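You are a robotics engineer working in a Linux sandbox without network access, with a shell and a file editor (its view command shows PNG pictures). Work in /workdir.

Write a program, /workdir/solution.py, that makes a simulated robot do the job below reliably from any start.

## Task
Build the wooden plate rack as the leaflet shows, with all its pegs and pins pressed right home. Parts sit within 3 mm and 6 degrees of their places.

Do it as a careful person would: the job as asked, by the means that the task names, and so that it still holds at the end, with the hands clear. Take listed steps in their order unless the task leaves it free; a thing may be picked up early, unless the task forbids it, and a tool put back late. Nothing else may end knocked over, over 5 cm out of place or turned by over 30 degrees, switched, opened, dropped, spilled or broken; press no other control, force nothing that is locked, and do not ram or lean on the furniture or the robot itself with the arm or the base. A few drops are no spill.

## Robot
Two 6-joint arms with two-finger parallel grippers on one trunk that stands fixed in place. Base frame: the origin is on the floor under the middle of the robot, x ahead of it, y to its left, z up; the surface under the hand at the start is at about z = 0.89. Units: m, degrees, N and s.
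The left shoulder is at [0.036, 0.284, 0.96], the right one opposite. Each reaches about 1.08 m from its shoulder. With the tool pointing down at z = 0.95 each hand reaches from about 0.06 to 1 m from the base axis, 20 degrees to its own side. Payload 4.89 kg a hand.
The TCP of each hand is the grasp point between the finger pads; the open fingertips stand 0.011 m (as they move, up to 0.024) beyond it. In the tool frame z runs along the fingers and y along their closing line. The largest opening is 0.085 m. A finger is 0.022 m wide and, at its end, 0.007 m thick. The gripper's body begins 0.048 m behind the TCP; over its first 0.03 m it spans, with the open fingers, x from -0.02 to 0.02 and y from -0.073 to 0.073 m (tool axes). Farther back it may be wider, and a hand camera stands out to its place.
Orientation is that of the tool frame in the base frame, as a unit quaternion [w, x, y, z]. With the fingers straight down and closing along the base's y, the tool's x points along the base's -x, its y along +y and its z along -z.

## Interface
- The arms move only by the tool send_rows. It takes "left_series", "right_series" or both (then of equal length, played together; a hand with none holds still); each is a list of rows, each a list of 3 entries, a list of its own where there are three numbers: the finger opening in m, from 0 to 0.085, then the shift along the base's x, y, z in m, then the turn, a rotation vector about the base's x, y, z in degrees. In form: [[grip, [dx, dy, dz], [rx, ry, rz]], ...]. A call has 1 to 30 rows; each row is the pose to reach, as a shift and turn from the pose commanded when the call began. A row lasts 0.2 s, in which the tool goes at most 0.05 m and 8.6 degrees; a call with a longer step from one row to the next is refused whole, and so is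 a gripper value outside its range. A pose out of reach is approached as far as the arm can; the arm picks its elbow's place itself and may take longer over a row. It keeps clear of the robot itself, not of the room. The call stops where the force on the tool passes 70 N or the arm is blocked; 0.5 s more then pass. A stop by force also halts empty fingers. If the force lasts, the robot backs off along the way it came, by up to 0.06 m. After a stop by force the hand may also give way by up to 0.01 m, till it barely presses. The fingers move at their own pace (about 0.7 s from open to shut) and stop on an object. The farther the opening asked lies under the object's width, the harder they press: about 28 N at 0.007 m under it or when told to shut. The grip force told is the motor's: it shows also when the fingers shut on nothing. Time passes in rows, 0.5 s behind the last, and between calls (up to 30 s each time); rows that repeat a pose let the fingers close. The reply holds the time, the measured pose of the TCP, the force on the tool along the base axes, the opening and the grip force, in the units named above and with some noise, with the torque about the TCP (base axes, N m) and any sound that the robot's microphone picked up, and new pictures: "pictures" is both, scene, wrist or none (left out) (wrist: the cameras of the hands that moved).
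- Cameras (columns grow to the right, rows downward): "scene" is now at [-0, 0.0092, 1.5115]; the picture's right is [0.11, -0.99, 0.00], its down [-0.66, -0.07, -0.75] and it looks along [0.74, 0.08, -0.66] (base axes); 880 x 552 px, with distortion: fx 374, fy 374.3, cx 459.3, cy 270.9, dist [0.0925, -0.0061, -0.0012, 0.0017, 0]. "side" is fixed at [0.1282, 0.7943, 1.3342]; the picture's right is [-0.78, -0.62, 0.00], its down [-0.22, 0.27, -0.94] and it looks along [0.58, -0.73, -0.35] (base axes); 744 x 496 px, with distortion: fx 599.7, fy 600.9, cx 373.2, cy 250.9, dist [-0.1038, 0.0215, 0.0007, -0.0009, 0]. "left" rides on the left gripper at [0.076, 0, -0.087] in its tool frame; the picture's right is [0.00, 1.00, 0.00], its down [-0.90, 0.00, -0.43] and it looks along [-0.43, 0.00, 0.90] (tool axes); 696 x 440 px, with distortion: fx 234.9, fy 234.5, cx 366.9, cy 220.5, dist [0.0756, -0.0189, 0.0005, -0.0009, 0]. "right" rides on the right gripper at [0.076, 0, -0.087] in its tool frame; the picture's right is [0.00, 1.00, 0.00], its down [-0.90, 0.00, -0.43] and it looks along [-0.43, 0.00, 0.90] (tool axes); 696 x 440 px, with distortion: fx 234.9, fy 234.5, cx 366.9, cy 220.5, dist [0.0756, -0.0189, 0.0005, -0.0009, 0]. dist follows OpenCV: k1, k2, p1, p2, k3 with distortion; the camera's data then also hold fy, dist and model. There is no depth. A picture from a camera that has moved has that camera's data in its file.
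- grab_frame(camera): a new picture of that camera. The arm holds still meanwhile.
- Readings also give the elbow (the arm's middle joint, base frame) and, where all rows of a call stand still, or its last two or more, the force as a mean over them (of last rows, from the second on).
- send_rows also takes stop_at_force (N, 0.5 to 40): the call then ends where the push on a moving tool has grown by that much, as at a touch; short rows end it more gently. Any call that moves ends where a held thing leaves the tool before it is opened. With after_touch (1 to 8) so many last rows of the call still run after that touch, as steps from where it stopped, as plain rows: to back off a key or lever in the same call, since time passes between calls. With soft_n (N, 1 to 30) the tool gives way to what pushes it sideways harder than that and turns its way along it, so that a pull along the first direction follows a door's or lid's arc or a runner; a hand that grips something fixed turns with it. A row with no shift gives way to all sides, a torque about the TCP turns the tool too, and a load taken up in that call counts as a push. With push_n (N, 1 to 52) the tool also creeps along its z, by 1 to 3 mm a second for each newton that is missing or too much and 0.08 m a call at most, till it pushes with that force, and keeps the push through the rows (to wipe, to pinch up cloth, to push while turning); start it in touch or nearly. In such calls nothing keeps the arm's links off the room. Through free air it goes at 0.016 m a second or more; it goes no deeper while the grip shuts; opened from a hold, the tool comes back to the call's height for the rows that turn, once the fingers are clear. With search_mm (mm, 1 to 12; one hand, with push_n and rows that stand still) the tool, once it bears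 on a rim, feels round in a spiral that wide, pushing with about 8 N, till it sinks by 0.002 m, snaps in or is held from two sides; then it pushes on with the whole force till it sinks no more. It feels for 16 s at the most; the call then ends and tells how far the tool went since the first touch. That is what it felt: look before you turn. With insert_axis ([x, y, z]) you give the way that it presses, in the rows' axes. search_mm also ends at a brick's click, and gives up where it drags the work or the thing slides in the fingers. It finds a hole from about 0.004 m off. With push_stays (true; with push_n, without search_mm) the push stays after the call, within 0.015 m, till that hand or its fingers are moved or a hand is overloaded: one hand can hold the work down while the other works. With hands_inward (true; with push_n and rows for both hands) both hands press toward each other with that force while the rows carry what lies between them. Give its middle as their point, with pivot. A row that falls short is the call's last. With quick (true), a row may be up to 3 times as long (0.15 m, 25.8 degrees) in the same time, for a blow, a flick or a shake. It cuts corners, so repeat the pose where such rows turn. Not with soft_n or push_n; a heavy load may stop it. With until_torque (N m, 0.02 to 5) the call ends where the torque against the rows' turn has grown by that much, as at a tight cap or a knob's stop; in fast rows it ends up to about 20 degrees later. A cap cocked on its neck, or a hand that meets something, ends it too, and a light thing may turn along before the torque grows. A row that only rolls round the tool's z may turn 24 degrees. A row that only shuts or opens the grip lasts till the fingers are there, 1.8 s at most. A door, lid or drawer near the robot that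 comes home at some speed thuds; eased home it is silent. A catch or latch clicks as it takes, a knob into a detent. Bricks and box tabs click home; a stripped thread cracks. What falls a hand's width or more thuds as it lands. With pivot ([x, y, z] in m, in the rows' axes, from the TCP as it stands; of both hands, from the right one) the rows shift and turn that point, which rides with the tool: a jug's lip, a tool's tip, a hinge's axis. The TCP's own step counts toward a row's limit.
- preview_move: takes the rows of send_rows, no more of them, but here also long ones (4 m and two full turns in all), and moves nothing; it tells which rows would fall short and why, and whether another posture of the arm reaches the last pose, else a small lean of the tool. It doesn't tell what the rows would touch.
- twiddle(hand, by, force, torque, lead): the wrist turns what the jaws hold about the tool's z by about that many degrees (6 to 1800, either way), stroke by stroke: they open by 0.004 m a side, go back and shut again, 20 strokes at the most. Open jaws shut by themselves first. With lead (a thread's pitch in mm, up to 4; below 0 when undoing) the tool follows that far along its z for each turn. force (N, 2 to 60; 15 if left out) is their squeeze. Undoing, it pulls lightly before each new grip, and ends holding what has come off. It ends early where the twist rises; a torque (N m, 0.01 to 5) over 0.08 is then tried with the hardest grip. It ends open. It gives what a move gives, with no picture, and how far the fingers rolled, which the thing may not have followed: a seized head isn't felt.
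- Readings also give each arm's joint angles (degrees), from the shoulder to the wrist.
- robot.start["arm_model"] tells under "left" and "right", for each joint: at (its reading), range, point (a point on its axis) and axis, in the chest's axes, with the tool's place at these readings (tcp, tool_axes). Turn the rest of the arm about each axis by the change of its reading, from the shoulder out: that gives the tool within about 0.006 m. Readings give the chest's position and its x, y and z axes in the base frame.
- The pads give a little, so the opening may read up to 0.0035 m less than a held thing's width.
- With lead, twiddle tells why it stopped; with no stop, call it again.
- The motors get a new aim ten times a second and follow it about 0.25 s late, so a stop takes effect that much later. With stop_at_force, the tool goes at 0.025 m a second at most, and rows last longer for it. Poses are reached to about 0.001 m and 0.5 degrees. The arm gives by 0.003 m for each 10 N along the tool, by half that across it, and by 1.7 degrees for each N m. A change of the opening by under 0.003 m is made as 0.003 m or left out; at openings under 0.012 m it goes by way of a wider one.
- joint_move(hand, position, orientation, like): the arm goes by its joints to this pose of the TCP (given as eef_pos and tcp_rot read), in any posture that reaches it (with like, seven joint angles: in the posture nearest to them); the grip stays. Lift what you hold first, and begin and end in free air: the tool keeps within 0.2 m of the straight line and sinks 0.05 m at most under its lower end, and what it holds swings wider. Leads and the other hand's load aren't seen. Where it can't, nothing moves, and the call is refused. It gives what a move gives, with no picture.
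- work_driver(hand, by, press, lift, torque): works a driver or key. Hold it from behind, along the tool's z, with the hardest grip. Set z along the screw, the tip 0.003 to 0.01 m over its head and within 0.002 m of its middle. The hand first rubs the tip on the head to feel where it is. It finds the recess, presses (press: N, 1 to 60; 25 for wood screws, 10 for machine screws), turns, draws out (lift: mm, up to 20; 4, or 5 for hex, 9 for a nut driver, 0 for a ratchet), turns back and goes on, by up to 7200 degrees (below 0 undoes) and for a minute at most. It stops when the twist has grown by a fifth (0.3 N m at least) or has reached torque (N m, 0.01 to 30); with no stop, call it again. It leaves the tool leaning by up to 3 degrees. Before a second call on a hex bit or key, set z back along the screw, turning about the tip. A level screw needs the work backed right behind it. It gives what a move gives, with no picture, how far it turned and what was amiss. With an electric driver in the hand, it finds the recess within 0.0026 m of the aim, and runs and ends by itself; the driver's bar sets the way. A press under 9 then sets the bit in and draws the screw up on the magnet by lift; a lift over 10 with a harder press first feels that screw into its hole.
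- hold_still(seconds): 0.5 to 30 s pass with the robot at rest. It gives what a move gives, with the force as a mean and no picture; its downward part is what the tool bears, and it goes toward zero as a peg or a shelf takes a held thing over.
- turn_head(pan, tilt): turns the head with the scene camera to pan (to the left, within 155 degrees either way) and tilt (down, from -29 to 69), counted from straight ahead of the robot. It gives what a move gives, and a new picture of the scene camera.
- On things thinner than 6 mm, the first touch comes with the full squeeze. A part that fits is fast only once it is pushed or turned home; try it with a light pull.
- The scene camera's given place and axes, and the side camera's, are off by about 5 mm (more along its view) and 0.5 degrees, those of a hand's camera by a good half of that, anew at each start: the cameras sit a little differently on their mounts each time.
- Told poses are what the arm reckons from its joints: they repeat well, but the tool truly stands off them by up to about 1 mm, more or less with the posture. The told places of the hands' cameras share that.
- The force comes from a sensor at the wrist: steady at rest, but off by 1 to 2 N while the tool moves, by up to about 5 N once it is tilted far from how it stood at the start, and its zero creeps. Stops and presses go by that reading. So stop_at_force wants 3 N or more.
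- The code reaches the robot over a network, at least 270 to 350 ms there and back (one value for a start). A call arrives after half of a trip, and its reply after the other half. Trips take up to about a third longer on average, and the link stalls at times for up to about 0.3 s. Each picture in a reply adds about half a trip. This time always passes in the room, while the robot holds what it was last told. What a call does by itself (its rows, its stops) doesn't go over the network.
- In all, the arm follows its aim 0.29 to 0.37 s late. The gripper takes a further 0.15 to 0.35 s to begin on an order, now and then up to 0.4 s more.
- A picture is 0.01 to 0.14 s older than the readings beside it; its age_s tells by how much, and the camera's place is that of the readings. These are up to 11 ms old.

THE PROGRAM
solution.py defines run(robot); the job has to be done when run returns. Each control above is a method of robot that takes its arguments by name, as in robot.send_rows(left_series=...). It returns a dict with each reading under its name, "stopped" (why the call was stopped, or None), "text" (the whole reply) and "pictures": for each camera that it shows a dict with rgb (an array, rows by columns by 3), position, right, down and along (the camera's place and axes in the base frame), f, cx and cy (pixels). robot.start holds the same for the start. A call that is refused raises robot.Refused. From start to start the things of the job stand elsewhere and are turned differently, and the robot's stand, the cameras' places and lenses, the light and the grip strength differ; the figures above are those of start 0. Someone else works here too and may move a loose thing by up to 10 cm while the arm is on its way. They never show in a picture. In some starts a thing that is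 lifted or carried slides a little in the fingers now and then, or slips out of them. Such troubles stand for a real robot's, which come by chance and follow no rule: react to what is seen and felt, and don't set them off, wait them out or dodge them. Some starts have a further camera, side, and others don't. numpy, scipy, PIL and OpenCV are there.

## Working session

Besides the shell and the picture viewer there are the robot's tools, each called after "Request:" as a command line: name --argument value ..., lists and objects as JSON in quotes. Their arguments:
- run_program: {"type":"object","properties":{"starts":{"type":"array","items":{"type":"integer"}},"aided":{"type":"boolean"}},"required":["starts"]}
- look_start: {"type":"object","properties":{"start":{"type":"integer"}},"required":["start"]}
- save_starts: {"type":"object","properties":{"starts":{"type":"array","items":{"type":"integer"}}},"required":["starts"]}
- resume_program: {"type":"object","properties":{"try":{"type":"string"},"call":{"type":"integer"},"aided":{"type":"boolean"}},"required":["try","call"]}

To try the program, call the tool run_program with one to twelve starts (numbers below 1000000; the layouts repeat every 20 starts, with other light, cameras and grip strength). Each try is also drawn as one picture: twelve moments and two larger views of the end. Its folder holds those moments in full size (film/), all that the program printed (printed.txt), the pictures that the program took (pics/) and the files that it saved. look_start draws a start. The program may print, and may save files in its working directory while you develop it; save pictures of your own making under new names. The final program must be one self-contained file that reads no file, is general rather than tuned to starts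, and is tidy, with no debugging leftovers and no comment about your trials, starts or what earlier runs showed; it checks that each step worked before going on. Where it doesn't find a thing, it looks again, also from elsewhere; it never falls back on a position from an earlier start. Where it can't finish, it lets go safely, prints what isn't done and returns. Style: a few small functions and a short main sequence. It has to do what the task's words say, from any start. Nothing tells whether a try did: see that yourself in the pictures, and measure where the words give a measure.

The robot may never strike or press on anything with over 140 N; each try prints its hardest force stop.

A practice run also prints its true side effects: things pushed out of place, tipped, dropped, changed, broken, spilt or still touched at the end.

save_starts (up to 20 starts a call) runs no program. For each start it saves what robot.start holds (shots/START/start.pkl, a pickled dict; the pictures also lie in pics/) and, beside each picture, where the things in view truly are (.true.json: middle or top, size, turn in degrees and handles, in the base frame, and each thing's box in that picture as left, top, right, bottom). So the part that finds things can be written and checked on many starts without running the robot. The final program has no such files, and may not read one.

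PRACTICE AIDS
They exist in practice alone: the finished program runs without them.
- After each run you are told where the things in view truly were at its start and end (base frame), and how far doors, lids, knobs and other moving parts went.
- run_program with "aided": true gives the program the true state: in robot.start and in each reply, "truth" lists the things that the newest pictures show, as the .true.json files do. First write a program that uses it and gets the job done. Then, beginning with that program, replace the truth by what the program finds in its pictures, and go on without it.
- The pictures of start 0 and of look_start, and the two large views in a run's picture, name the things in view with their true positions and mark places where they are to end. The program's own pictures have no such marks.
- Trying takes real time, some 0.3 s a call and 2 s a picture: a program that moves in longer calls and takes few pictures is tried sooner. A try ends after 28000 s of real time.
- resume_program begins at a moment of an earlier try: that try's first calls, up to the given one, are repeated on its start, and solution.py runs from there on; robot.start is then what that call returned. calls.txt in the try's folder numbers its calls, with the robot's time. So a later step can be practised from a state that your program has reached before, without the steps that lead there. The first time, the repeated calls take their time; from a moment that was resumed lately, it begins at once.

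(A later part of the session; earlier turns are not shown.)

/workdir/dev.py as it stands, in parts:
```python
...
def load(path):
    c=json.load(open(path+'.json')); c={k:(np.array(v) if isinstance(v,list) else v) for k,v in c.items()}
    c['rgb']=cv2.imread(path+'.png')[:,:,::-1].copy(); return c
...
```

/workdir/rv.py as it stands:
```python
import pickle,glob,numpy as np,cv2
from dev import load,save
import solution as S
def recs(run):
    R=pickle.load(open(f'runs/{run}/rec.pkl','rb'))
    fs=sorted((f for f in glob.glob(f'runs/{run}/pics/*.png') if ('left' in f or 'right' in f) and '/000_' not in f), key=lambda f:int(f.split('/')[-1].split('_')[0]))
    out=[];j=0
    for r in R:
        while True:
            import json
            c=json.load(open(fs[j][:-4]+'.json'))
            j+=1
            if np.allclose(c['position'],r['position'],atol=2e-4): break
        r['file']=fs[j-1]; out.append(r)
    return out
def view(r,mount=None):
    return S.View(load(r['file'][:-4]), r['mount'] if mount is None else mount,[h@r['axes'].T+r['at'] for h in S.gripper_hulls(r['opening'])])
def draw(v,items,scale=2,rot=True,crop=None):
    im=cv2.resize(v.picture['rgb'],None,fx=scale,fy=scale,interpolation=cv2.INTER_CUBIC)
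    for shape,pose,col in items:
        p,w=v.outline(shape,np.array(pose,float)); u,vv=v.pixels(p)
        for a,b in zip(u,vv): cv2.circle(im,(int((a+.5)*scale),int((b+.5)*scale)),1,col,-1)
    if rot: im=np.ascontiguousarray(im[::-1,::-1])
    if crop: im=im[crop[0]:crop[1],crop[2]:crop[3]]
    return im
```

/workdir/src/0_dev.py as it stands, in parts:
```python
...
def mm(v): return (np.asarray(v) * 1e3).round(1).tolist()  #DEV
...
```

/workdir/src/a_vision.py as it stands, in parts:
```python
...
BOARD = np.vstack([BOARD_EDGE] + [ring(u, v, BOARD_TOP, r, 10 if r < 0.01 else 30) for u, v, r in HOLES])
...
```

Request:
run_program --starts '[5,6,7,8,9,10]' --aided true

```text
start 5: the program ran to its end; ended at 834 s after 397 calls; force stops 0; side effects: none; picture: runs/007_start5/film.png
truly, at the start (base frame, m): plate rack board middle [0.495, 0.027, 0.902], turned 2.0 degrees; steel hoop middle [0.637, 0.348, 0.952], turned 2.0 degrees; steel hoop middle [0.66, -0.295, 0.951], turned 0.0 degrees; steel spoon pot middle [0.648, -0.43, 0.941], turned -90.0 degrees; long peg middle [0.483, 0.408, 0.951], turned -88.0 degrees; long peg middle [0.485, 0.342, 0.951], turned -88.0 degrees; long peg middle [0.488, 0.276, 0.951], turned -88.0 degrees; long peg middle [0.559, 0.411, 0.951], turned -88.0 degrees; long peg middle [0.562, 0.345, 0.951], turned -88.0 degrees; long peg middle [0.565, 0.279, 0.951], turned -88.0 degrees; short peg middle [0.508, -0.234, 0.929], turned -90.0 degrees; short peg middle [0.508, -0.3, 0.929], turned -90.0 degrees; short peg middle [0.508, -0.366, 0.929], turned -90.0 degrees; short peg middle [0.585, -0.234, 0.929], turned -90.0 degrees; green-tipped pin middle [0.585, -0.3, 0.946], turned -90.0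 degrees; green-tipped pin middle [0.585, -0.366, 0.946], turned -90.0 degrees
truly, at the end (base frame, m): plate rack board middle [0.494, 0.027, 0.902], turned 2.0 degrees; steel hoop middle [0.558, 0.03, 0.957], turned -178.0 degrees; steel hoop middle [0.332, 0.021, 0.957], turned -178.0 degrees; steel spoon pot middle [0.621, 0.066, 0.946], turned -86.0 degrees; long peg middle [0.409, -0.021, 0.956], turned -88.0 degrees; long peg middle [0.368, 0.067, 0.956], turned -81.0 degrees; long peg middle [0.371, -0.023, 0.956], turned -88.0 degrees; long peg middle [0.444, 0.07, 0.956], turned -88.0 degrees; long peg middle [0.447, -0.02, 0.956], turned -88.0 degrees; long peg middle [0.406, 0.069, 0.956], turned -87.0 degrees; short peg middle [0.482, 0.072, 0.934], turned -89.0 degrees; short peg middle [0.485, -0.018, 0.934], turned -87.0 degrees; short peg middle [0.52, 0.073, 0.934], turned -87.0 degrees; short peg middle [0.523, -0.017, 0.934], turned -84.0 degrees; green-tipped pin middle [0.599, -0.02, 0.951], turned -88.0 degrees; green-tipped pin middle [0.649, -0.017, 0.951], turned -77.0 degrees
 it sank and bears again, or is held from two sides; the commanded pose is now th ['the left tool went since the first touch: [0.0001, 0.0008, -0.0154]'] [559.6, 30.8, 1002.9] 0.0073 601.9
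  SEARCH 16.2 xy [1.1, 0.9] [-0.4  0.6  1.3]
   note left stopped in row 7 (left hand): the force on the tool changed by as much as was asked; the commanded pose now li [] [559.2, 29.7, 1036.5] 0.0 611.7
  press -0.2 -0.7 [-0.3 -0.3 10.9]
hoop kit [-0.2, 0.2] 0.1 0.45 alt 0.26 part [-0.4, 0.2] [0.28 0.35] 
  board [-1.3, 0.2] -0.0 0.44 0.45 alt 0.22 
  in 16.2 xy [0.6, 1.1] [-0.3 -0.4  7. ]
   note right stopped in row 8 (right hand): the force on the tool changed by as much as was asked; the commanded pose now l [] [332.0, 21.6, 1036.5] 0.0 665.2
  press -0.2 -0.7 [ 0.4 -2.5 10.6]
spoon pot kit [0.4, -0.2] 0.1 0.37 alt 0.23 part [-0.2, 1.6] [0.56 0.49] 
  board [-0.3, 0.3] 0.1 0.20 0.35 alt 0.11 
  in 16.3 xy [0.0, -0.2] [-1.2 -1.2  5.7]
   note right stopped in row 8 (right hand): the force on the tool changed by as much as was asked; the commanded pose now l [] [621.3, 66.9, 1014.9] 0.0488 711.3
  press 0.8 0.7 [0.1 0.8 9.7]
green-tipped pin kit [-0.2, 0.0] -0.2 0.58 alt 0.27 part [0.0, 0.0] [0.42 0.43] 
  board [1.0, 0.3] 0.03 0.20 0.26 alt 0.11 
   note right stopped in row 12 (right hand): the force on the tool changed by as much as was asked; the commanded pose now  [] [599.7, -20.0, 990.7] 0.0175 747.8
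  in 12.2 xy [-0.1, 0.1] [ 0.4 -0.9 -1.6]
   note right  ['heard: snap'] [600.0, -19.8, 986.5] 0.0175 749.7
  pushed 16.4 [ 0.7 -2.1 12.5]
   note right stopped in row 8 (right hand): the force on the tool changed by as much as was asked; the commanded pose now l [] [599.1, -19.3, 1026.6] 0.0 758.8
  press 0.4 -0.1 [-1.6 -0.4 31.6]
green-tipped pin kit [0.1, -0.1] 0.0 0.58 alt 0.31 part [0.2, -0.1] [0.45 0.45] 
  board [0.3, 0.5] -0.48 0.17 0.28 alt 0.08 
   note right stopped in row 7 (right hand): the force on the tool changed by as much as was asked; the commanded pose now l [] [650.3, -18.1, 1001.1] 0.0175 793.4
  in 1.6 xy [-0.1, 0.2] [-0.3 -0.9 -1.3]
   note right  ['the right tool went since the first touch: [-0.0027, 0.0021, -0.0105]', 'heard: snap'] [647.9, -15.9, 985.3] 0.0172 811.2
  SEARCH 17.4 xy [-2.5, 2.4] [-0.2 -5.   6. ]
  pushed 19.3 [ 0.4 -2.7 15.5]
   note right stopped in row 7 (right hand): the force on the tool changed by as much as was asked; the commanded pose now l [] [649.3, -18.3, 1026.7] 0.0 822.3
  press 0.5 -0.1 [-0.8 -2.8 31.4]
DONE

start 6: the program ran to its end; ended at 889 s after 408 calls; force stops 0; side effects: none; picture: runs/007_start6/film.png
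truly, at the start (base frame, m): plate rack board middle [0.615, 0.158, 0.902], turned 8.0 degrees; steel hoop middle [0.698, 0.394, 0.952], turned 0.0 degrees; steel hoop middle [0.71, -0.245, 0.951], turned 0.0 degrees; steel spoon pot middle [0.698, -0.38, 0.941], turned -90.0 degrees; long peg middle [0.547, 0.461, 0.951], turned -90.0 degrees; long peg middle [0.546, 0.395, 0.951], turned -90.0 degrees; long peg middle [0.546, 0.329, 0.951], turned -90.0 degrees; long peg middle [0.624, 0.46, 0.951], turned -90.0 degrees; long peg middle [0.623, 0.394, 0.951], turned -90.0 degrees; long peg middle [0.623, 0.328, 0.951], turned -90.0 degrees; short peg middle [0.558, -0.184, 0.929], turned -90.0 degrees; short peg middle [0.558, -0.25, 0.929], turned -90.0 degrees; short peg middle [0.558, -0.316, 0.929], turned -90.0 degrees; short peg middle [0.635, -0.184, 0.929], turned -90.0 degrees; green-tipped pin middle [0.635, -0.25, 0.946], turned -90.0 degrees; green-tipped pin middle [0.635, -0.316, 0.946], turned -90.0 degrees
truly, at the end (base frame, m): plate rack board middle [0.536, 0.073, 0.902], turned 8.0 degrees; steel hoop middle [0.599, 0.082, 0.957], turned -172.0 degrees; steel hoop middle [0.377, 0.05, 0.957], turned -172.0 degrees; steel spoon pot middle [0.659, 0.124, 0.946], turned -82.0 degrees; long peg middle [0.456, 0.016, 0.956], turned -82.0 degrees; long peg middle [0.406, 0.1, 0.956], turned -70.0 degrees; long peg middle [0.418, 0.011, 0.956], turned -82.0 degrees; long peg middle [0.481, 0.11, 0.956], turned -82.0 degrees; long peg middle [0.493, 0.021, 0.956], turned -111.0 degrees; long peg middle [0.443, 0.105, 0.956], turned -82.0 degrees; short peg middle [0.519, 0.116, 0.934], turned -82.0 degrees; short peg middle [0.531, 0.027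, 0.934], turned -98.0 degrees; short peg middle [0.556, 0.121, 0.934], turned -82.0 degrees; short peg middle [0.569, 0.032, 0.934], turned -82.0 degrees; green-tipped pin middle [0.645, 0.036, 0.951], turned -82.0 degrees; green-tipped pin middle [0.695, 0.042, 0.951], turned -82.0 degrees
1 xy [-0.1, 0.2] [ 1.1 -0.9  1.1]
   note right stopped in row 3 (right hand): it sank and bears again, or is held from two sides; the commanded pose is now t ['the right tool went since the first touch: [-0.0013, 0.0006, -0.0162]'] [374.0, 50.3, 1003.0] 0.0072 718.7
  SEARCH 16.5 xy [-1.7, 0.5] [ 0.4 -0.8  2. ]
   note right stopped in row 8 (right hand): the force on the tool changed by as much as was asked; the commanded pose now l [] [376.6, 49.9, 1035.8] 0.0 728.9
  press -0.9 -1.2 [ 0.7 -3.1 10.9]
spoon pot kit [-0.7, 0.3] 0.0 0.31 alt 0.20 part [-1.0, -1.8] [0.53 0.47] 
  board [0.2, -2.0] 0.14 0.19 0.31 alt 0.10 
   note right stopped in row 12 (right hand): the force on the tool changed by as much as was asked; the commanded pose now  [] [658.4, 124.0, 982.4] 0.054 768.5
  in 15.9 xy [-0.5, 0.0] [ 0.  -1.   1.2]
   note right stopped in row 8 (right hand): the force on the tool changed by as much as was asked; the commanded pose now l [] [658.8, 124.3, 1014.5] 0.0483 778.1
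  press 0.4 0.2 [ 0.9 -0.6  9.4]
green-tipped pin kit [0.7, 0.2] -0.1 0.53 alt 0.26 part [0.2, -0.3] [0.34 0.39] 
  board [0.2, 0.9] -0.32 0.18 0.22 alt 0.11 
   note right stopped in row 11 (right hand): the force on the tool changed by as much as was asked; the commanded pose now  [] [645.9, 35.4, 990.8] 0.0177 814.9
  in 11.8 xy [-0.4, -0.1] [ 0.9 -0.4  0.2]
   note right stopped in row 6 (right hand): the force on the tool changed by as much as was asked; the commanded pose now l ['heard: snap'] [646.4, 35.8, 986.3] 0.0177 817.1
  pushed 16.3 [ 0.7 -0.5  1.3]
   note right stopped in row 8 (right hand): the force on the tool changed by as much as was asked; the commanded pose now l [] [646.0, 35.4, 1025.9] 0.0 826.6
  press -0.3 -0.7 [-0.2 -1.3 33.5]
green-tipped pin kit [-0.3, -0.1] 0.1 0.51 alt 0.28 part [0.0, -0.2] [0.35 0.39] 
  board [-0.2, 0.7] -0.32 0.15 0.25 alt 0.08 
   note right stopped in row 12 (right hand): the force on the tool changed by as much as was asked; the commanded pose now  [] [694.8, 42.4, 991.1] 0.0177 864.0
  in 11.5 xy [-0.1, 0.4] [ 1.7 -0.1 -0.5]
   note right stopped in row 6 (right hand): the force on the tool changed by as much as was asked; the commanded pose now l ['heard: snap'] [695.2, 42.2, 986.6] 0.0177 866.0
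  pushed 16.0 [ 1.7 -1.2 -5.5]
   note right stopped in row 8 (right hand): the force on the tool changed by as much as was asked; the commanded pose now l [] [694.3, 42.3, 1026.0] 0.0 875.5
  press -0.2 -0.5 [-0.4 -1.6 32.2]
DONE

start 7: the program ran to its end; ended at 804 s after 395 calls; force stops 0; side effects: none; picture: runs/007_start7/film.png
truly, at the start (base frame, m): plate rack board middle [0.505, 0.09, 0.902], turned -9.0 degrees; steel hoop middle [0.644, 0.352, 0.952], turned -3.0 degrees; steel hoop middle [0.66, -0.245, 0.951], turned 0.0 degrees; steel spoon pot middle [0.648, -0.38, 0.941], turned -90.0 degrees; long peg middle [0.496, 0.425, 0.951], turned -93.0 degrees; long peg middle [0.492, 0.359, 0.951], turned -93.0 degrees; long peg middle [0.489, 0.293, 0.951], turned -93.0 degrees; long peg middle [0.573, 0.421, 0.951], turned -93.0 degrees; long peg middle [0.569, 0.355, 0.951], turned -93.0 degrees; long peg middle [0.566, 0.289, 0.951], turned -93.0 degrees; short peg middle [0.508, -0.184, 0.929], turned -90.0 degrees; short peg middle [0.508, -0.25, 0.929], turned -90.0 degrees; short peg middle [0.508, -0.316, 0.929], turned -90.0 degrees; short peg middle [0.585, -0.184, 0.929], turned -90.0 degrees; green-tipped pin middle [0.585, -0.25, 0.946], turned -90.0 degrees; green-tipped pin middle [0.585, -0.316, 0.946], turned -90.0 degrees
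truly, at the end (base frame, m): plate rack board middle [0.505, 0.09, 0.902], turned -9.0 degrees; steel hoop middle [0.571, 0.079, 0.957], turned -9.0 degrees; steel hoop middle [0.345, 0.115, 0.957], turned -9.0 degrees; steel spoon pot middle [0.638, 0.104, 0.946], turned -99.0 degrees; long peg middle [0.413, 0.059, 0.956], turned -100.0 degrees; long peg middle [0.389, 0.154, 0.956], turned -99.0 degrees; long peg middle [0.375, 0.065, 0.956], turned -90.0 degrees; long peg middle [0.464, 0.142, 0.956], turned -100.0 degrees; long peg middle [0.45, 0.053, 0.956], turned -99.0 degrees; long peg middle [0.427, 0.148, 0.956], turned -99.0 degrees; short peg middle [0.502, 0.136, 0.934], turned -100.0 degrees; short peg middle [0.488, 0.047, 0.934], turned -99.0 degrees; short peg middle [0.539, 0.13, 0.934], turned -99.0 degrees; short peg middle [0.525, 0.041, 0.934], turned -99.0 degrees; green-tipped pin middle [0.599, 0.022, 0.951], turned -99.0 degrees; green-tipped pin middle [0.648, 0.015, 0.951], turned -99.0 degrees
ded pose now l [] [345.4, 113.2, 1036.7] 0.0 645.5
  press -0.0 -0.5 [-1.4 -0.2  8.7]
spoon pot kit [0.2, -0.2] 0.0 0.35 alt 0.22 part [-1.1, 1.9] [0.59 0.51] 
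  board [-0.4, 0.2] 0.1 0.20 0.34 alt 0.11 
   note right stopped in row 12 (right hand): the force on the tool changed by as much as was asked; the commanded pose now  [] [637.4, 102.0, 981.6] 0.054 685.5
  in 15.8 xy [-0.5, 0.6] [-0.8  1.6  0.9]
   note right stopped in row 8 (right hand): the force on the tool changed by as much as was asked; the commanded pose now l [] [637.5, 102.0, 1015.2] 0.0483 694.6
  press 1.1 1.8 [-1.8 -2.2 10.4]
   note right stopped in row 2 (right hand): the held thing left the tool; the commanded pose is now the measured one [] [637.6, 101.4, 1016.2] 0.0443 698.6
green-tipped pin kit [-0.3, 0.1] -0.1 0.57 alt 0.27 part [-0.2, 0.1] [0.38 0.42] 
  board [0.2, 0.0] -0.07 0.18 0.24 alt 0.11 
   note right stopped in row 11 (right hand): the force on the tool changed by as much as was asked; the commanded pose now  [] [599.7, 21.6, 992.1] 0.0175 729.5
  in 11.7 xy [0.5, 0.6] [-0.3  0.8 -0.4]
   note right stopped in row 6 (right hand): the force on the tool changed by as much as was asked; the commanded pose now l ['heard: snap'] [599.9, 21.5, 987.5] 0.0175 731.7
  pushed 16.3 [-0.5  0.8  1.1]
   note right stopped in row 8 (right hand): the force on the tool changed by as much as was asked; the commanded pose now l [] [599.4, 20.9, 1026.8] 0.0 740.7
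  press 0.6 0.4 [-1.2  0.2 31.6]
green-tipped pin kit [0.1, -0.4] 0.0 0.56 alt 0.31 part [-0.2, 0.1] [0.39 0.43] 
  board [1.0, 0.2] -0.28 0.15 0.27 alt 0.08 
   note right stopped in row 8 (right hand): the force on the tool changed by as much as was asked; the commanded pose now l [] [648.4, 12.9, 1002.0] 0.0175 775.2
  in 0.9 xy [0.1, 0.2] [-0.1  1.   1.2]
   note right stopped in row 3 (right hand): it sank and bears again, or is held from two sides; the commanded pose is now t ['the right tool went since the first touch: [-0.0014, 0.0015, -0.0112]'] [647.0, 14.1, 990.6] 0.0175 780.7
  SEARCH 12.3 xy [-1.3, 1.4] [0.2 0.2 1.1]
   note right stopped in row 5 (right hand): the force on the tool changed by as much as was asked; the commanded pose now l ['heard: snap'] [647.7, 14.5, 986.3] 0.0175 783.1
  pushed 16.6 [-0.3  0.9  0.9]
   note right stopped in row 8 (right hand): the force on the tool changed by as much as was asked; the commanded pose now l [] [649.3, 12.2, 1027.1] 0.0 792.4
  press 0.9 0.4 [-1.2 -0.4 32.2]
DONE

start 8: the program ran to its end; ended at 674 s after 317 calls; force stops 0; side effects: pr hoop0 is still touched; picture: runs/007_start8/film.png
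truly, at the start (base frame, m): plate rack board middle [0.575, 0.013, 0.902], turned 52.0 degrees; steel hoop middle [0.672, 0.361, 0.952], turned 1.0 degrees; steel hoop middle [0.71, -0.295, 0.951], turned 0.0 degrees; steel spoon pot middle [0.698, -0.43, 0.941], turned -90.0 degrees; long peg middle [0.519, 0.424, 0.951], turned -89.0 degrees; long peg middle [0.52, 0.358, 0.951], turned -89.0 degrees; long peg middle [0.521, 0.292, 0.951], turned -89.0 degrees; long peg middle [0.596, 0.425, 0.951], turned -89.0 degrees; long peg middle [0.597, 0.359, 0.951], turned -89.0 degrees; long peg middle [0.598, 0.293, 0.951], turned -89.0 degrees; short peg middle [0.558, -0.234, 0.929], turned -90.0 degrees; short peg middle [0.558, -0.3, 0.929], turned -90.0 degrees; short peg middle [0.558, -0.366, 0.929], turned -90.0 degrees; short peg middle [0.635, -0.234, 0.929], turned -90.0 degrees; green-tipped pin middle [0.635, -0.3, 0.946], turned -90.0 degrees; green-tipped pin middle [0.635, -0.366, 0.946], turned -90.0 degrees
truly, at the end (base frame, m): plate rack board middle [0.55, 0.014, 0.902], turned 56.0 degrees; steel hoop middle [0.4, 0.499, 1.151], turned -90.0 degrees; steel hoop middle [0.71, -0.295, 0.951], turned 0.0 degrees; steel spoon pot middle [0.698, -0.43, 0.941], turned -90.0 degrees; long peg middle [0.539, -0.083, 0.956], turned -34.0 degrees; long peg middle [0.443, -0.064, 0.956], turned -34.0 degrees; long peg middle [0.518, -0.114, 0.956], turned -35.0 degrees; long peg middle [0.485, -0.001, 0.956], turned -34.0 degrees; long peg middle [0.56, -0.051, 0.956], turned -34.0 degrees; long peg middle [0.464, -0.032, 0.956], turned -23.0 degrees; short peg middle [0.507, 0.031, 0.934], turned -34.0 degrees; short peg middle [0.581, -0.02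, 0.934], turned -33.0 degrees; short peg middle [0.528, 0.062, 0.934], turned -34.0 degrees; short peg middle [0.602, 0.012, 0.934], turned -29.0 degrees; green-tipped pin middle [0.635, -0.3, 0.946], turned -90.0 degrees; green-tipped pin middle [0.635, -0.366, 0.946], turned -90.0 degrees
 pose is now t ['the right tool went since the first touch: [-0.001, -0.001, -0.0105]'] [583.2, -20.7, 960.8] 0.0119 481.7
  SEARCH 12.2 xy [-0.9, -0.7] [ 0.2 -0.4  1.6]
   note right stopped in row 5 (right hand): the force on the tool changed by as much as was asked; the commanded pose now l ['heard: snap'] [583.3, -20.4, 956.4] 0.0119 484.2
  pushed 16.6 [0.  0.5 1.8]
   note right stopped in row 7 (right hand): the force on the tool changed by as much as was asked; the commanded pose now l [] [584.6, -19.9, 991.9] 0.0 493.0
  press -0.3 -0.9 [ 0.   0.3 31.6]
short peg kit [-0.1, -0.1] 0.0 0.45 alt 0.21 part [0.3, 0.0] [0.6  0.53] 
  board [0.3, 0.3] -0.3 0.29 0.36 alt 0.16 
   note right stopped in row 11 (right hand): the force on the tool changed by as much as was asked; the commanded pose now  [] [531.1, 62.6, 960.7] 0.0119 531.0
  in 12.3 xy [0.0, 0.6] [ 0.2  0.7 -0.6]
   note right stopped in row 5 (right hand): the force on the tool changed by as much as was asked; the commanded pose now l ['heard: snap'] [531.0, 62.5, 956.5] 0.0119 533.0
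  pushed 16.5 [0.6 0.7 1.1]
   note right stopped in row 7 (right hand): the force on the tool changed by as much as was asked; the commanded pose now l [] [530.8, 62.4, 992.2] 0.0 541.7
  press -0.0 -0.9 [-0.8 -0.7 32.7]
short peg kit [0.6, -0.2] -0.1 0.46 alt 0.23 part [0.2, -0.2] [0.58 0.46] 
  board [-0.2, -0.4] 0.07 0.26 0.27 alt 0.16 
   note right stopped in row 8 (right hand): the force on the tool changed by as much as was asked; the commanded pose now l [] [604.9, 11.2, 972.1] 0.0119 578.4
  in 1.5 xy [-0.1, 0.2] [0.4 0.3 0.1]
   note right stopped in row 3 (right hand): it sank and bears again, or is held from two sides; the commanded pose is now t ['the right tool went since the first touch: [-0.002, 0.0019, -0.0061]', 'heard: snap'] [602.8, 13.0, 957.3] 0.0119 590.3
  SEARCH 16.3 xy [-2.2, 2.0] [0.2 1.1 1.6]
  pushed 17.2 [-2.  -1.  14.9]
   note right stopped in row 7 (right hand): the force on the tool changed by as much as was asked; the commanded pose now l [] [605.9, 11.4, 992.0] 0.0 601.4
  press -0.2 -1.0 [ 0.5 -1.  32.2]
hoop kit [-0.2, -0.6] 0.1 0.47 alt 0.26 part [-0.4, 0.4] [0.21 0.28] 
  board [-3.5, 0.7] 0.07 0.42 0.43 alt 0.22 
   note left stopped in row 7 (left hand): the force on the tool changed by as much as was asked; the commanded pose now li [] [583.8, 67.5, 1019.3] 0.0072 643.6
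  in -0.0 xy [0.3, -0.4] [0.4 0.9 2.6]
  SEARCH 1.6 xy [0.3, -1.5] [-2.2  1.8  9.6]
TROUBLE no hole

start 9: the program ran to its end; ended at 848 s after 395 calls; force stops 0; side effects: none; picture: runs/007_start9/film.png
truly, at the start (base frame, m): plate rack board middle [0.541, 0.02, 0.902], turned -45.0 degrees; steel hoop middle [0.645, 0.344, 0.952], turned 2.0 degrees; steel hoop middle [0.66, -0.295, 0.951], turned 0.0 degrees; steel spoon pot middle [0.648, -0.43, 0.941], turned -90.0 degrees; long peg middle [0.491, 0.406, 0.951], turned -88.0 degrees; long peg middle [0.493, 0.34, 0.951], turned -88.0 degrees; long peg middle [0.495, 0.274, 0.951], turned -88.0 degrees; long peg middle [0.568, 0.408, 0.951], turned -88.0 degrees; long peg middle [0.57, 0.342, 0.951], turned -88.0 degrees; long peg middle [0.572, 0.276, 0.951], turned -88.0 degrees; short peg middle [0.508, -0.234, 0.929], turned -90.0 degrees; short peg middle [0.508, -0.3, 0.929], turned -90.0 degrees; short peg middle [0.508, -0.366, 0.929], turned -90.0 degrees; short peg middle [0.585, -0.234, 0.929], turned -90.0 degrees; green-tipped pin middle [0.585, -0.3, 0.946], turned -90.0 degrees; green-tipped pin middle [0.585, -0.366, 0.946], turned -90.0 degrees
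truly, at the end (base frame, m): plate rack board middle [0.541, 0.02, 0.902], turned -45.0 degrees; steel hoop middle [0.427, 0.135, 0.957], turned -45.0 degrees; steel hoop middle [0.586, -0.025, 0.957], turned -45.0 degrees; steel spoon pot middle [0.656, -0.047, 0.946], turned -136.0 degrees; long peg middle [0.448, 0.051, 0.956], turned -135.0 degrees; long peg middle [0.485, 0.141, 0.956], turned -135.0 degrees; long peg middle [0.421, 0.077, 0.956], turned -135.0 degrees; long peg middle [0.538, 0.087, 0.956], turned -135.0 degrees; long peg middle [0.475, 0.023, 0.956], turned -135.0 degrees; long peg middle [0.512, 0.114, 0.956], turned -135.0 degrees; short peg middle [0.565, 0.06, 0.934], turned -135.0 degrees; short peg middle [0.501, -0.004, 0.934], turned -136.0 degrees; short peg middle [0.592, 0.033, 0.934], turned -136.0 degrees; short peg middle [0.528, -0.03, 0.934], turned -135.0 degrees; green-tipped pin middle [0.576, -0.089, 0.951], turned -136.0 degrees; green-tipped pin middle [0.612, -0.125, 0.951], turned -135.0 degrees
anged by as much as was asked; the commanded pose now  [] [587.6, -25.4, 1003.6] 0.0073 674.7
  in 16.3 xy [0.5, 0.3] [-0.2 -0.3  2.4]
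   note right stopped in row 8 (right hand): the force on the tool changed by as much as was asked; the commanded pose now l [] [587.3, -25.5, 1036.0] 0.0 684.8
  press -0.7 -1.1 [-0.8 -1.6  9.5]
spoon pot kit [-0.1, 0.2] 0.0 0.33 alt 0.21 part [-0.6, 1.6] [0.56 0.52] 
  board [0.0, 0.4] -0.14 0.19 0.32 alt 0.12 
   note right stopped in row 12 (right hand): the force on the tool changed by as much as was asked; the commanded pose now  [] [656.7, -47.8, 981.9] 0.0541 724.0
  in 16.0 xy [-0.3, -0.3] [-0.2 -0.7  1.8]
   note right stopped in row 7 (right hand): the force on the tool changed by as much as was asked; the commanded pose now l [] [657.1, -47.2, 1014.5] 0.0485 733.6
  press 0.4 0.1 [-0.7 -1.5 10. ]
green-tipped pin kit [0.2, -0.1] -0.1 0.56 alt 0.26 part [0.2, -0.3] [0.41 0.41] 
  board [0.1, -0.3] -0.07 0.18 0.25 alt 0.11 
   note right stopped in row 11 (right hand): the force on the tool changed by as much as was asked; the commanded pose now  [] [577.0, -88.6, 990.9] 0.0175 770.7
  in 12.2 xy [0.4, 0.5] [ 0.3 -0.8  0.2]
   note right  ['heard: snap'] [577.2, -88.4, 986.9] 0.0175 772.8
  pushed 16.2 [-1.8 -1.7 13.1]
   note right stopped in row 7 (right hand): the force on the tool changed by as much as was asked; the commanded pose now l [] [577.9, -90.0, 1026.4] 0.0 782.4
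  press 0.2 -0.6 [-0.8 -1.7 32. ]
green-tipped pin kit [0.0, -0.1] -0.1 0.55 alt 0.29 part [0.2, -0.1] [0.46 0.43] 
  board [0.7, 0.1] -0.11 0.15 0.26 alt 0.07 
   note right stopped in row 8 (right hand): the force on the tool changed by as much as was asked; the commanded pose now l [] [613.2, -125.2, 1002.0] 0.0175 819.0
  in 1.1 xy [0.2, 0.1] [-0.5 -1.   1.4]
   note right stopped in row 3 (right hand): it sank and bears again, or is held from two sides; the commanded pose is now t ['the right tool went since the first touch: [-0.0001, -0.0008, -0.0109]'] [613.1, -126.2, 990.9] 0.0175 823.6
  SEARCH 12.2 xy [0.1, -0.9] [ 0.2 -1.7  2.6]
   note right stopped in row 5 (right hand): the force on the tool changed by as much as was asked; the commanded pose now l ['heard: snap'] [613.1, -126.0, 987.0] 0.0175 826.1
  pushed 16.1 [-0.1 -1.  -4.9]
   note right stopped in row 8 (right hand): the force on the tool changed by as much as was asked; the commanded pose now l [] [612.3, -124.7, 1026.4] 0.0 836.0
  press 0.2 -0.4 [-1.5 -0.9 31.3]
DONE

start 10: the program ran to its end; ended at 858 s after 411 calls; force stops 0; side effects: none; picture: runs/007_start10/film.png
truly, at the start (base frame, m): plate rack board middle [0.596, -0.004, 0.902], turned 157.0 degrees; steel hoop middle [0.737, 0.277, 0.952], turned -8.0 degrees; steel hoop middle [0.76, -0.345, 0.951], turned 0.0 degrees; steel spoon pot middle [0.748, -0.48, 0.941], turned -90.0 degrees; long peg middle [0.595, 0.363, 0.951], turned -98.0 degrees; long peg middle [0.586, 0.298, 0.951], turned -98.0 degrees; long peg middle [0.577, 0.233, 0.951], turned -98.0 degrees; long peg middle [0.671, 0.353, 0.951], turned -98.0 degrees; long peg middle [0.662, 0.287, 0.951], turned -98.0 degrees;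 long peg middle [0.653, 0.222, 0.951], turned -98.0 degrees; short peg middle [0.608, -0.284, 0.929], turned -90.0 degrees; short peg middle [0.608, -0.35, 0.929], turned -90.0 degrees; short peg middle [0.608, -0.416, 0.929], turned -90.0 degrees; short peg middle [0.685, -0.284, 0.929], turned -90.0 degrees; green-tipped pin middle [0.685, -0.35, 0.946], turned -90.0 degrees; green-tipped pin middle [0.685, -0.416, 0.946], turned -90.0 degrees
truly, at the end (base frame, m): plate rack board middle [0.568, 0.021, 0.902], turned 155.0 degrees; steel hoop middle [0.714, -0.048, 0.957], turned -25.0 degrees; steel hoop middle [0.51, 0.049, 0.957], turned -25.0 degrees; steel spoon pot middle [0.438, 0.046, 0.946], turned -116.0 degrees; long peg middle [0.666, 0.025, 0.956], turned -144.0 degrees; long peg middle [0.662, -0.072, 0.956], turned -115.0 degrees; long peg middle [0.7, 0.009, 0.956], turned -116.0 degrees; long peg middle [0.593, -0.04, 0.956], turned -115.0 degrees; long peg middle [0.632, 0.041, 0.956], turned -115.0 degrees; long peg middle [0.628, -0.056, 0.956], turned -115.0 degrees; short peg middle [0.559, -0.024, 0.934], turned -115.0 degrees; short peg middle [0.597, 0.057, 0.934], turned -115.0 degrees; short peg middle [0.524, -0.008, 0.934], turned -115.0 degrees; short peg middle [0.563, 0.074, 0.934], turned -115.0 degrees; green-tipped pin middle [0.497, 0.112, 0.951], turned -106.0 degrees; green-tipped pin middle [0.452, 0.134, 0.951], turned -115.0 degrees
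.6] 0.0 631.0
  press -0.1 -0.4 [0.2 0.5 9.6]
hoop kit [-0.5, 0.1] 0.1 0.41 alt 0.23 part [-0.3, 0.4] [0.26 0.3 ] 
  board [1.5, -0.8] -0.33 0.38 0.42 alt 0.18 
  in 15.9 xy [0.1, -0.1] [ 0.5 -1.3  6.1]
   note right stopped in row 8 (right hand): the force on the tool changed by as much as was asked; the commanded pose now l [] [510.8, 48.1, 1037.0] 0.0 683.7
  press 0.3 -0.0 [ 0.5 -1.7 10.8]
spoon pot kit [0.1, 0.0] 0.1 0.32 alt 0.20 part [-0.1, 2.2] [0.5  0.47] 
  board [-0.3, 0.0] -0.34 0.17 0.33 alt 0.08 
   note right stopped in row 12 (right hand): the force on the tool changed by as much as was asked; the commanded pose now  [] [437.8, 45.4, 982.0] 0.054 723.6
  in 16.3 xy [0.3, 0.3] [ 1.1 -0.4  0.2]
   note right stopped in row 7 (right hand): the force on the tool changed by as much as was asked; the commanded pose now l [] [438.0, 45.8, 1015.5] 0.0484 732.6
  press 1.4 1.7 [-0.2 -1.5 10.8]
green-tipped pin kit [0.2, 0.0] -0.1 0.53 alt 0.25 part [0.2, 0.0] [0.38 0.38] 
  board [-0.1, 0.3] -0.0 0.23 0.35 alt 0.10 
   note right stopped in row 8 (right hand): the force on the tool changed by as much as was asked; the commanded pose now l [] [498.1, 111.7, 1001.6] 0.0176 770.0
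  in 1.6 xy [-0.1, 0.2] [ 0.9 -0.9  1.1]
   note right stopped in row 3 (right hand): it sank and bears again, or is held from two sides; the commanded pose is now t ['the right tool went since the first touch: [0.0021, -0.0021, -0.0085]', 'heard: snap'] [500.0, 109.6, 984.9] 0.0172 785.1
  SEARCH 18.3 xy [1.8, -1.9] [ 0.4 -0.7  0.1]
  pushed 18.3 [-0.5 -1.6 11.8]
   note right stopped in row 8 (right hand): the force on the tool changed by as much as was asked; the commanded pose now l [] [498.0, 112.0, 1027.3] 0.0 796.2
  press 1.1 0.3 [-0.6 -0.7 31.5]
green-tipped pin kit [0.0, -0.1] -0.1 0.52 alt 0.28 part [0.2, -0.2] [0.39 0.39] 
  board [0.8, 0.9] 0.52 0.18 0.26 alt 0.09 
   note right stopped in row 11 (right hand): the force on the tool changed by as much as was asked; the commanded pose now  [] [452.6, 133.4, 990.6] 0.0176 834.1
  in 11.8 xy [0.0, 0.1] [ 0.6  0.  -2.1]
   note right stopped in row 6 (right hand): the force on the tool changed by as much as was asked; the commanded pose now l ['heard: snap'] [452.9, 133.6, 986.3] 0.0176 836.2
  pushed 16.1 [ 0.7 -1.   0.5]
   note right stopped in row 8 (right hand): the force on the tool changed by as much as was asked; the commanded pose now l [] [452.4, 133.6, 1027.1] 0.0 845.2
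  press 0.9 0.4 [ 0.4 -1.4 32.2]
DONE
```

```bash
cd /workdir && grep -h "MOVED" runs/00[5-7]*/printed.txt | cut -c1-120; python3 - <<'E'
from rv import *
R=recs('007_start8')
print(R[-5]['truth'].keys() if isinstance(R[-5]['truth'],dict) else type(R[-5]['truth']))
for r in R[-8:]:
    T=r['truth']
    if isinstance(T,dict): T=T.get('things',T)
    print(r['tag'],r['side'],S.mm(r['at']),round(np.degrees(np.arctan2(-r['axes'][0,1],r['axes'][1,1])),1),[(t['name'][:10],t['centre'],t['yaw'],t['tilt']) for t in T if 'hoop' in t['name'] or 'board' in t['name']])
E
grep -v note runs/007_start8/printed.txt | head -30
```

```text
  board [7.0, -6.6] -3.43 0.46 0.47 alt 0.28 MOVED
  board [3.6, -2.8] -1.59 0.45 0.45 alt 0.28 MOVED
  board [5.3, -5.0] -2.66 0.40 0.40 alt 0.24 MOVED
  board [2.3, -4.7] -1.8 0.56 0.56 alt 0.35 MOVED
  board [11.5, 0.7] 3.81 0.53 0.53 alt 0.35 MOVED
<class 'list'>
pick hoop left [670.9, 361.1, 1079.9] 16.7 [('plate rack', [0.55, 0.014, 0.902], 56.0, 0), ('steel hoop', [0.672, 0.361, 0.952], 1.0, 0), ('steel hoop', [0.71, -0.295, 0.951], 0.0, 0)]
pick hoop left [670.9, 361.5, 1080.0] 91.1 [('plate rack', [0.55, 0.014, 0.902], 56.0, 0), ('steel hoop', [0.672, 0.361, 0.952], 1.0, 0), ('steel hoop', [0.71, -0.295, 0.951], 0.0, 0)]
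held hoop left [670.5, 360.9, 1131.7] 91.1 [('plate rack', [0.55, 0.014, 0.902], 56.0, 0), ('steel hoop', [0.671, 0.361, 1.085], 1.0, 1), ('steel hoop', [0.71, -0.295, 0.951], 0.0, 0)]
over hoop left [588.0, 66.8, 1132.4] -33.6 [('plate rack', [0.55, 0.014, 0.902], 56.0, 0), ('steel hoop', [0.588, 0.066, 1.086], -124.0, 1), ('steel hoop', [0.71, -0.295, 0.951], 0.0, 0)]
near hoop left [583.4, 67.6, 1031.0] -34.1 [('plate rack', [0.55, 0.014, 0.902], 56.0, 0), ('steel hoop', [0.583, 0.067, 0.984], -124.0, 1), ('steel hoop', [0.71, -0.295, 0.951], 0.0, 0)]
searched hoop left [583.8, 66.4, 1017.7] -34.0 [('plate rack', [0.55, 0.014, 0.902], 56.0, 0), ('steel hoop', [0.583, 0.066, 0.972], -124.0, 1), ('steel hoop', [0.71, -0.295, 0.951], 0.0, 0)]
searched hoop left [583.8, 66.4, 1017.7] -34.0 [('plate rack', [0.55, 0.014, 0.902], 56.0, 0), ('steel hoop', [0.584, 0.065, 0.972], -124.0, 1), ('steel hoop', [0.71, -0.295, 0.951], 0.0, 0)]
searched hoop right [380.0, -420.2, 1198.3] -0.1 [('plate rack', [0.55, 0.014, 0.902], 56.0, 0), ('steel hoop', [0.584, 0.065, 0.972], -124.0, 1), ('steel hoop', [0.71, -0.295, 0.951], 0.0, 0)]
calib [16, 16, 14, 16] [-1.3, 1.0, 3.0] [ 0.09 -0.09 -0.13] [576.5, 13.1] 52.45 [0.07 0.23]
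calib [15, 16, 15, 16] [-1.2, -3.7, 3.9] [-0.15 -0.12 -0.06] [574.2, 13.6] 52.49 [0.07 0.15]
  board [0.2, -0.1] -0.04 0.30 0.30 alt 0.15 
drag left [-35.0, 0.0, 0.0] w 0.0171
 force [4.  1.2 0.4] [0.05, -0.06, 0.75]
  board [11.5, 0.7] 3.81 0.53 0.53 alt 0.35 MOVED
long peg kit [-3.2, -1.7] 0.3 0.34 alt 0.14 part [0.1, 0.3] [0.36 0.44] 
  board [-0.7, -0.1] -0.04 0.30 0.30 alt 0.22 
  in 0.2 xy [-0.2, 0.5] [-0.4  0.   1.4]
  SEARCH 12.4 xy [1.5, -1.4] [-0.1 -0.8  0.9]
  pushed 16.5 [-1.7  0.9 14.3]
  press 0.8 -0.2 [ 0.5 -0.4 32.3]
long peg kit [0.2, 0.5] -0.2 0.37 alt 0.13 part [0.4, -0.3] [0.42 0.43] 
  board [-0.1, -0.2] 0.09 0.29 0.29 alt 0.19 
  in 1.1 xy [0.0, -0.7] [0.8 1.  2. ]
  SEARCH 12.1 xy [1.9, 0.4] [-0.1 -0.4  2.6]
  pushed 16.6 [-0.2 -0.3  0.9]
  press 0.4 0.3 [-0.6 -0.4 32. ]
long peg kit [0.2, -0.2] 0.0 0.34 alt 0.12 part [0.4, -0.2] [0.41 0.43] 
  board [0.2, -0.1] -0.09 0.30 0.31 alt 0.16 
  in 11.6 xy [0.1, -0.4] [ 0.2 -0.4 -0.6]
  pushed 16.2 [-1.7  0.4 14. ]
  press 0.5 0.1 [-0.7 -0.3 31.8]
long peg kit [-0.3, -0.5] 0.0 0.42 alt 0.19 part [0.3, -0.3] [0.36 0.37] 
  board [0.3, 0.1] -0.0 0.32 0.33 alt 0.17 
  in 1.3 xy [0.1, -0.5] [0.5 0.1 0.6]
  SEARCH 15.5 xy [-0.7, 1.4] [ 0.3 -0.8  0.7]
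  pushed 17.2 [ 0.6 -0.6  1.4]
  press 0.7 0.1 [-0.4 -0.5 32.1]
long peg kit [0.1, 0.3] -0.1 0.47 alt 0.18 part [0.1, -0.3] [0.41 0.38] 
```

```bash
cd /workdir && cat > slips.py <<'E'
import sys,pickle,numpy as np
H={'long peg':.115,'short peg':.07,'hoop':.115,'spoon pot':.095,'green-tipped pin':.104}
for run in sys.argv[1:]:
    R=pickle.load(open(f'runs/{run}/rec.pkl','rb'))
    out=[];b0=None
    for r in R:
        if not r.get('truth'): continue
        for t in r['truth']:
            if 'board' in t['name']:
                b=np.r_[t['centre'][:2],np.radians(t['yaw'])*.1]
                if b0 is not None and np.linalg.norm(b-b0)>0.003: out.append('BOARD(%s %s)'%(r['tag'],((b-b0)*1e3).round()))
                b0=b
        k=r['tag'].split(' ',1)
        if k[0] in('held','over','near'):
            c=[t for t in r['truth'] if k[1] in t['name']]
            if not c: out.append('none');continue
            t=min(c,key=lambda t:np.linalg.norm(np.array(t['centre'])-r['at']))
            d=(np.array(t['centre'])-r['at'])@r['axes']; d[2]-=H[k[1]]/2
            out.append(('|' if k[0]=='held' else '')+'%.0f,%.0f,%.0f/%d'%(*(d*1e3),t['tilt']))
    print(run,' '.join(out).replace('-0','0'))
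E
python3 slips.py 007_start{5,6,7,8,9,10}
```

```text
007_start5 |0,0,-12/0 0,0,-12/0 0,0,-12/0 |0,0,-12/0 1,0,-12/0 0,0,-12/0 |0,0,-12/0 1,1,-12/1 1,0,-12/0 |0,1,-13/0 1,0,-11/0 0,0,-11/0 |1,0,-12/0 0,0,-11/0 1,0,-11/0 |0,0,-13/0 0,0,-13/0 0,0,-13/0 |0,0,-12/0 0,0,-12/0 0,0,-12/0 |-1,0,-12/0 -1,0,-13/0 0,0,-13/0 |0,0,-12/0 -1,0,-12/0 0,0,-12/0 |1,0,-12/0 1,0,-12/1 1,0,-12/0 |-1,1,-10/1 -1,0,-10/0 -1,0,-11/1 |0,0,-10/0 0,0,-10/1 0,-1,-11/1 |-1,0,-12/0 0,0,-12/0 -1,0,-11/0 |-1,-1,-17/0 -1,-1,-16/1 -1,0,-17/0 |0,-1,-17/0 1,0,-16/1 0,0,-16/1
007_start6 BOARD(calib [-79. -85.   0.]) |0,-1,-11/0 -1,0,-11/0 0,-1,-12/0 |0,0,-12/0 0,-1,-11/0 0,-1,-12/0 |0,0,-12/0 1,0,-12/0 1,-1,-12/0 |0,-1,-13/0 1,-1,-12/0 0,-1,-12/0 |1,-1,-12/0 1,-1,-12/0 1,-1,-12/0 |-1,-1,-12/0 0,-1,-12/0 -1,-1,-12/0 |0,0,-12/0 0,0,-12/1 0,0,-12/0 |0,0,-11/0 0,-1,-12/0 0,0,-12/0 |1,-1,-13/0 0,0,-13/1 1,0,-12/0 |1,-1,-12/0 1,0,-13/0 1,0,-12/0 |2,0,-10/0 0,0,-10/0 0,1,-11/0 |0,0,-11/1 0,1,-10/1 -1,2,-11/1 |-1,0,-12/0 -1,0,-12/0 -1,0,-12/1 |1,0,-16/0 1,0,-17/1 1,0,-17/0 |0,0,-17/0 0,0,-16/1 0,1,-17/1
007_start7 |1,1,-13/0 1,1,-12/0 1,1,-12/0 |1,1,-11/0 0,1,-12/0 1,0,-12/0 |0,0,-12/0 0,0,-13/0 0,1,-13/0 |1,1,-13/0 1,1,-12/0 1,1,-12/0 |0,1,-12/0 0,1,-13/0 1,1,-12/0 |1,0,-12/0 0,1,-12/0 0,1,-12/0 |0,0,-12/0 0,0,-12/0 0,0,-12/1 |0,0,-12/1 0,0,-13/0 0,0,-12/0 |0,1,-12/0 0,0,-12/0 0,-1,-12/1 |0,0,-12/0 0,0,-12/0 0,-1,-12/0 |-1,0,-10/1 -1,0,-11/1 -1,-1,-10/1 |-3,0,-11/0 -2,0,-11/1 -3,1,-10/1 |-1,0,-12/0 0,0,-13/0 -1,0,-13/0 |0,0,-15/1 0,0,-16/1 0,0,-16/1 |-1,0,-16/1 -1,0,-16/1 -1,1,-16/1
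007_start8 BOARD(calib [-23.   1.   7.]) |-1,0,-11/0 0,0,-11/0 0,0,-11/0 |-1,0,-12/0 -1,0,-11/0 -1,0,-11/0 |-1,0,-12/0 -1,0,-13/0 -1,0,-12/0 |-1,-1,-12/0 -1,0,-11/1 -1,0,-12/0 |-2,0,-12/0 -2,1,-12/0 -1,0,-12/0 |-1,0,-12/0 -2,0,-13/0 -1,0,-12/0 |1,1,-12/0 1,1,-12/0 1,1,-12/0 |2,1,-12/0 1,0,-12/0 1,1,-12/0 |1,0,-12/0 2,1,-12/0 1,0,-12/0 |1,1,-11/0 1,1,-11/1 0,1,-12/0 |0,-1,-11/1 0,-1,-11/1 0,-1,-11/1
007_start9 |-1,1,-11/0 -1,0,-11/1 -2,0,-12/0 |-1,0,-12/0 -2,0,-13/1 -2,0,-12/1 |-1,0,-12/0 -1,0,-12/0 -1,0,-12/0 |0,0,-11/0 0,1,-12/0 -1,0,-12/0 |-1,0,-12/0 -1,0,-12/0 -1,0,-12/0 |0,0,-12/0 0,0,-12/1 0,0,-12/0 |1,1,-11/0 2,0,-11/1 2,0,-12/0 |1,1,-12/0 2,0,-11/1 1,0,-12/0 |1,1,-13/0 2,0,-12/0 1,0,-12/0 |1,0,-12/0 2,1,-12/0 2,1,-11/0 |1,-1,-10/0 0,-1,-10/1 1,-1,-10/0 |0,0,-11/0 1,1,-11/1 0,2,-10/1 |0,1,-12/0 1,1,-12/0 1,0,-12/0 |0,1,-16/1 1,-1,-16/0 2,0,-16/0 |1,1,-16/0 2,0,-16/0 2,0,-16/0
007_start10 BOARD(calib [-28.  25.  -3.]) |0,-1,-11/0 1,-1,-12/0 1,-1,-11/0 |0,0,-12/0 -1,-1,-12/1 0,-1,-13/0 |-1,0,-12/0 0,0,-12/0 -1,0,-12/0 |1,0,-12/0 1,0,-11/0 1,-1,-12/0 |0,0,-12/0 0,0,-11/1 0,0,-12/0 |-1,-1,-12/0 0,0,-12/0 0,0,-13/0 |1,0,-12/0 1,0,-12/0 0,-1,-12/0 |2,0,-12/0 1,1,-12/1 1,0,-12/0 |2,0,-11/0 1,0,-11/0 1,0,-11/0 |2,-1,-11/0 1,0,-12/1 2,0,-12/0 |1,-1,-10/0 1,0,-10/1 1,0,-11/0 |0,1,-10/1 0,0,-11/1 -1,1,-10/1 |1,-1,-11/0 0,-1,-12/0 1,0,-12/0 |1,1,-16/0 1,1,-16/1 1,0,-16/1 |1,0,-17/0 1,0,-17/0 1,0,-16/0
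```

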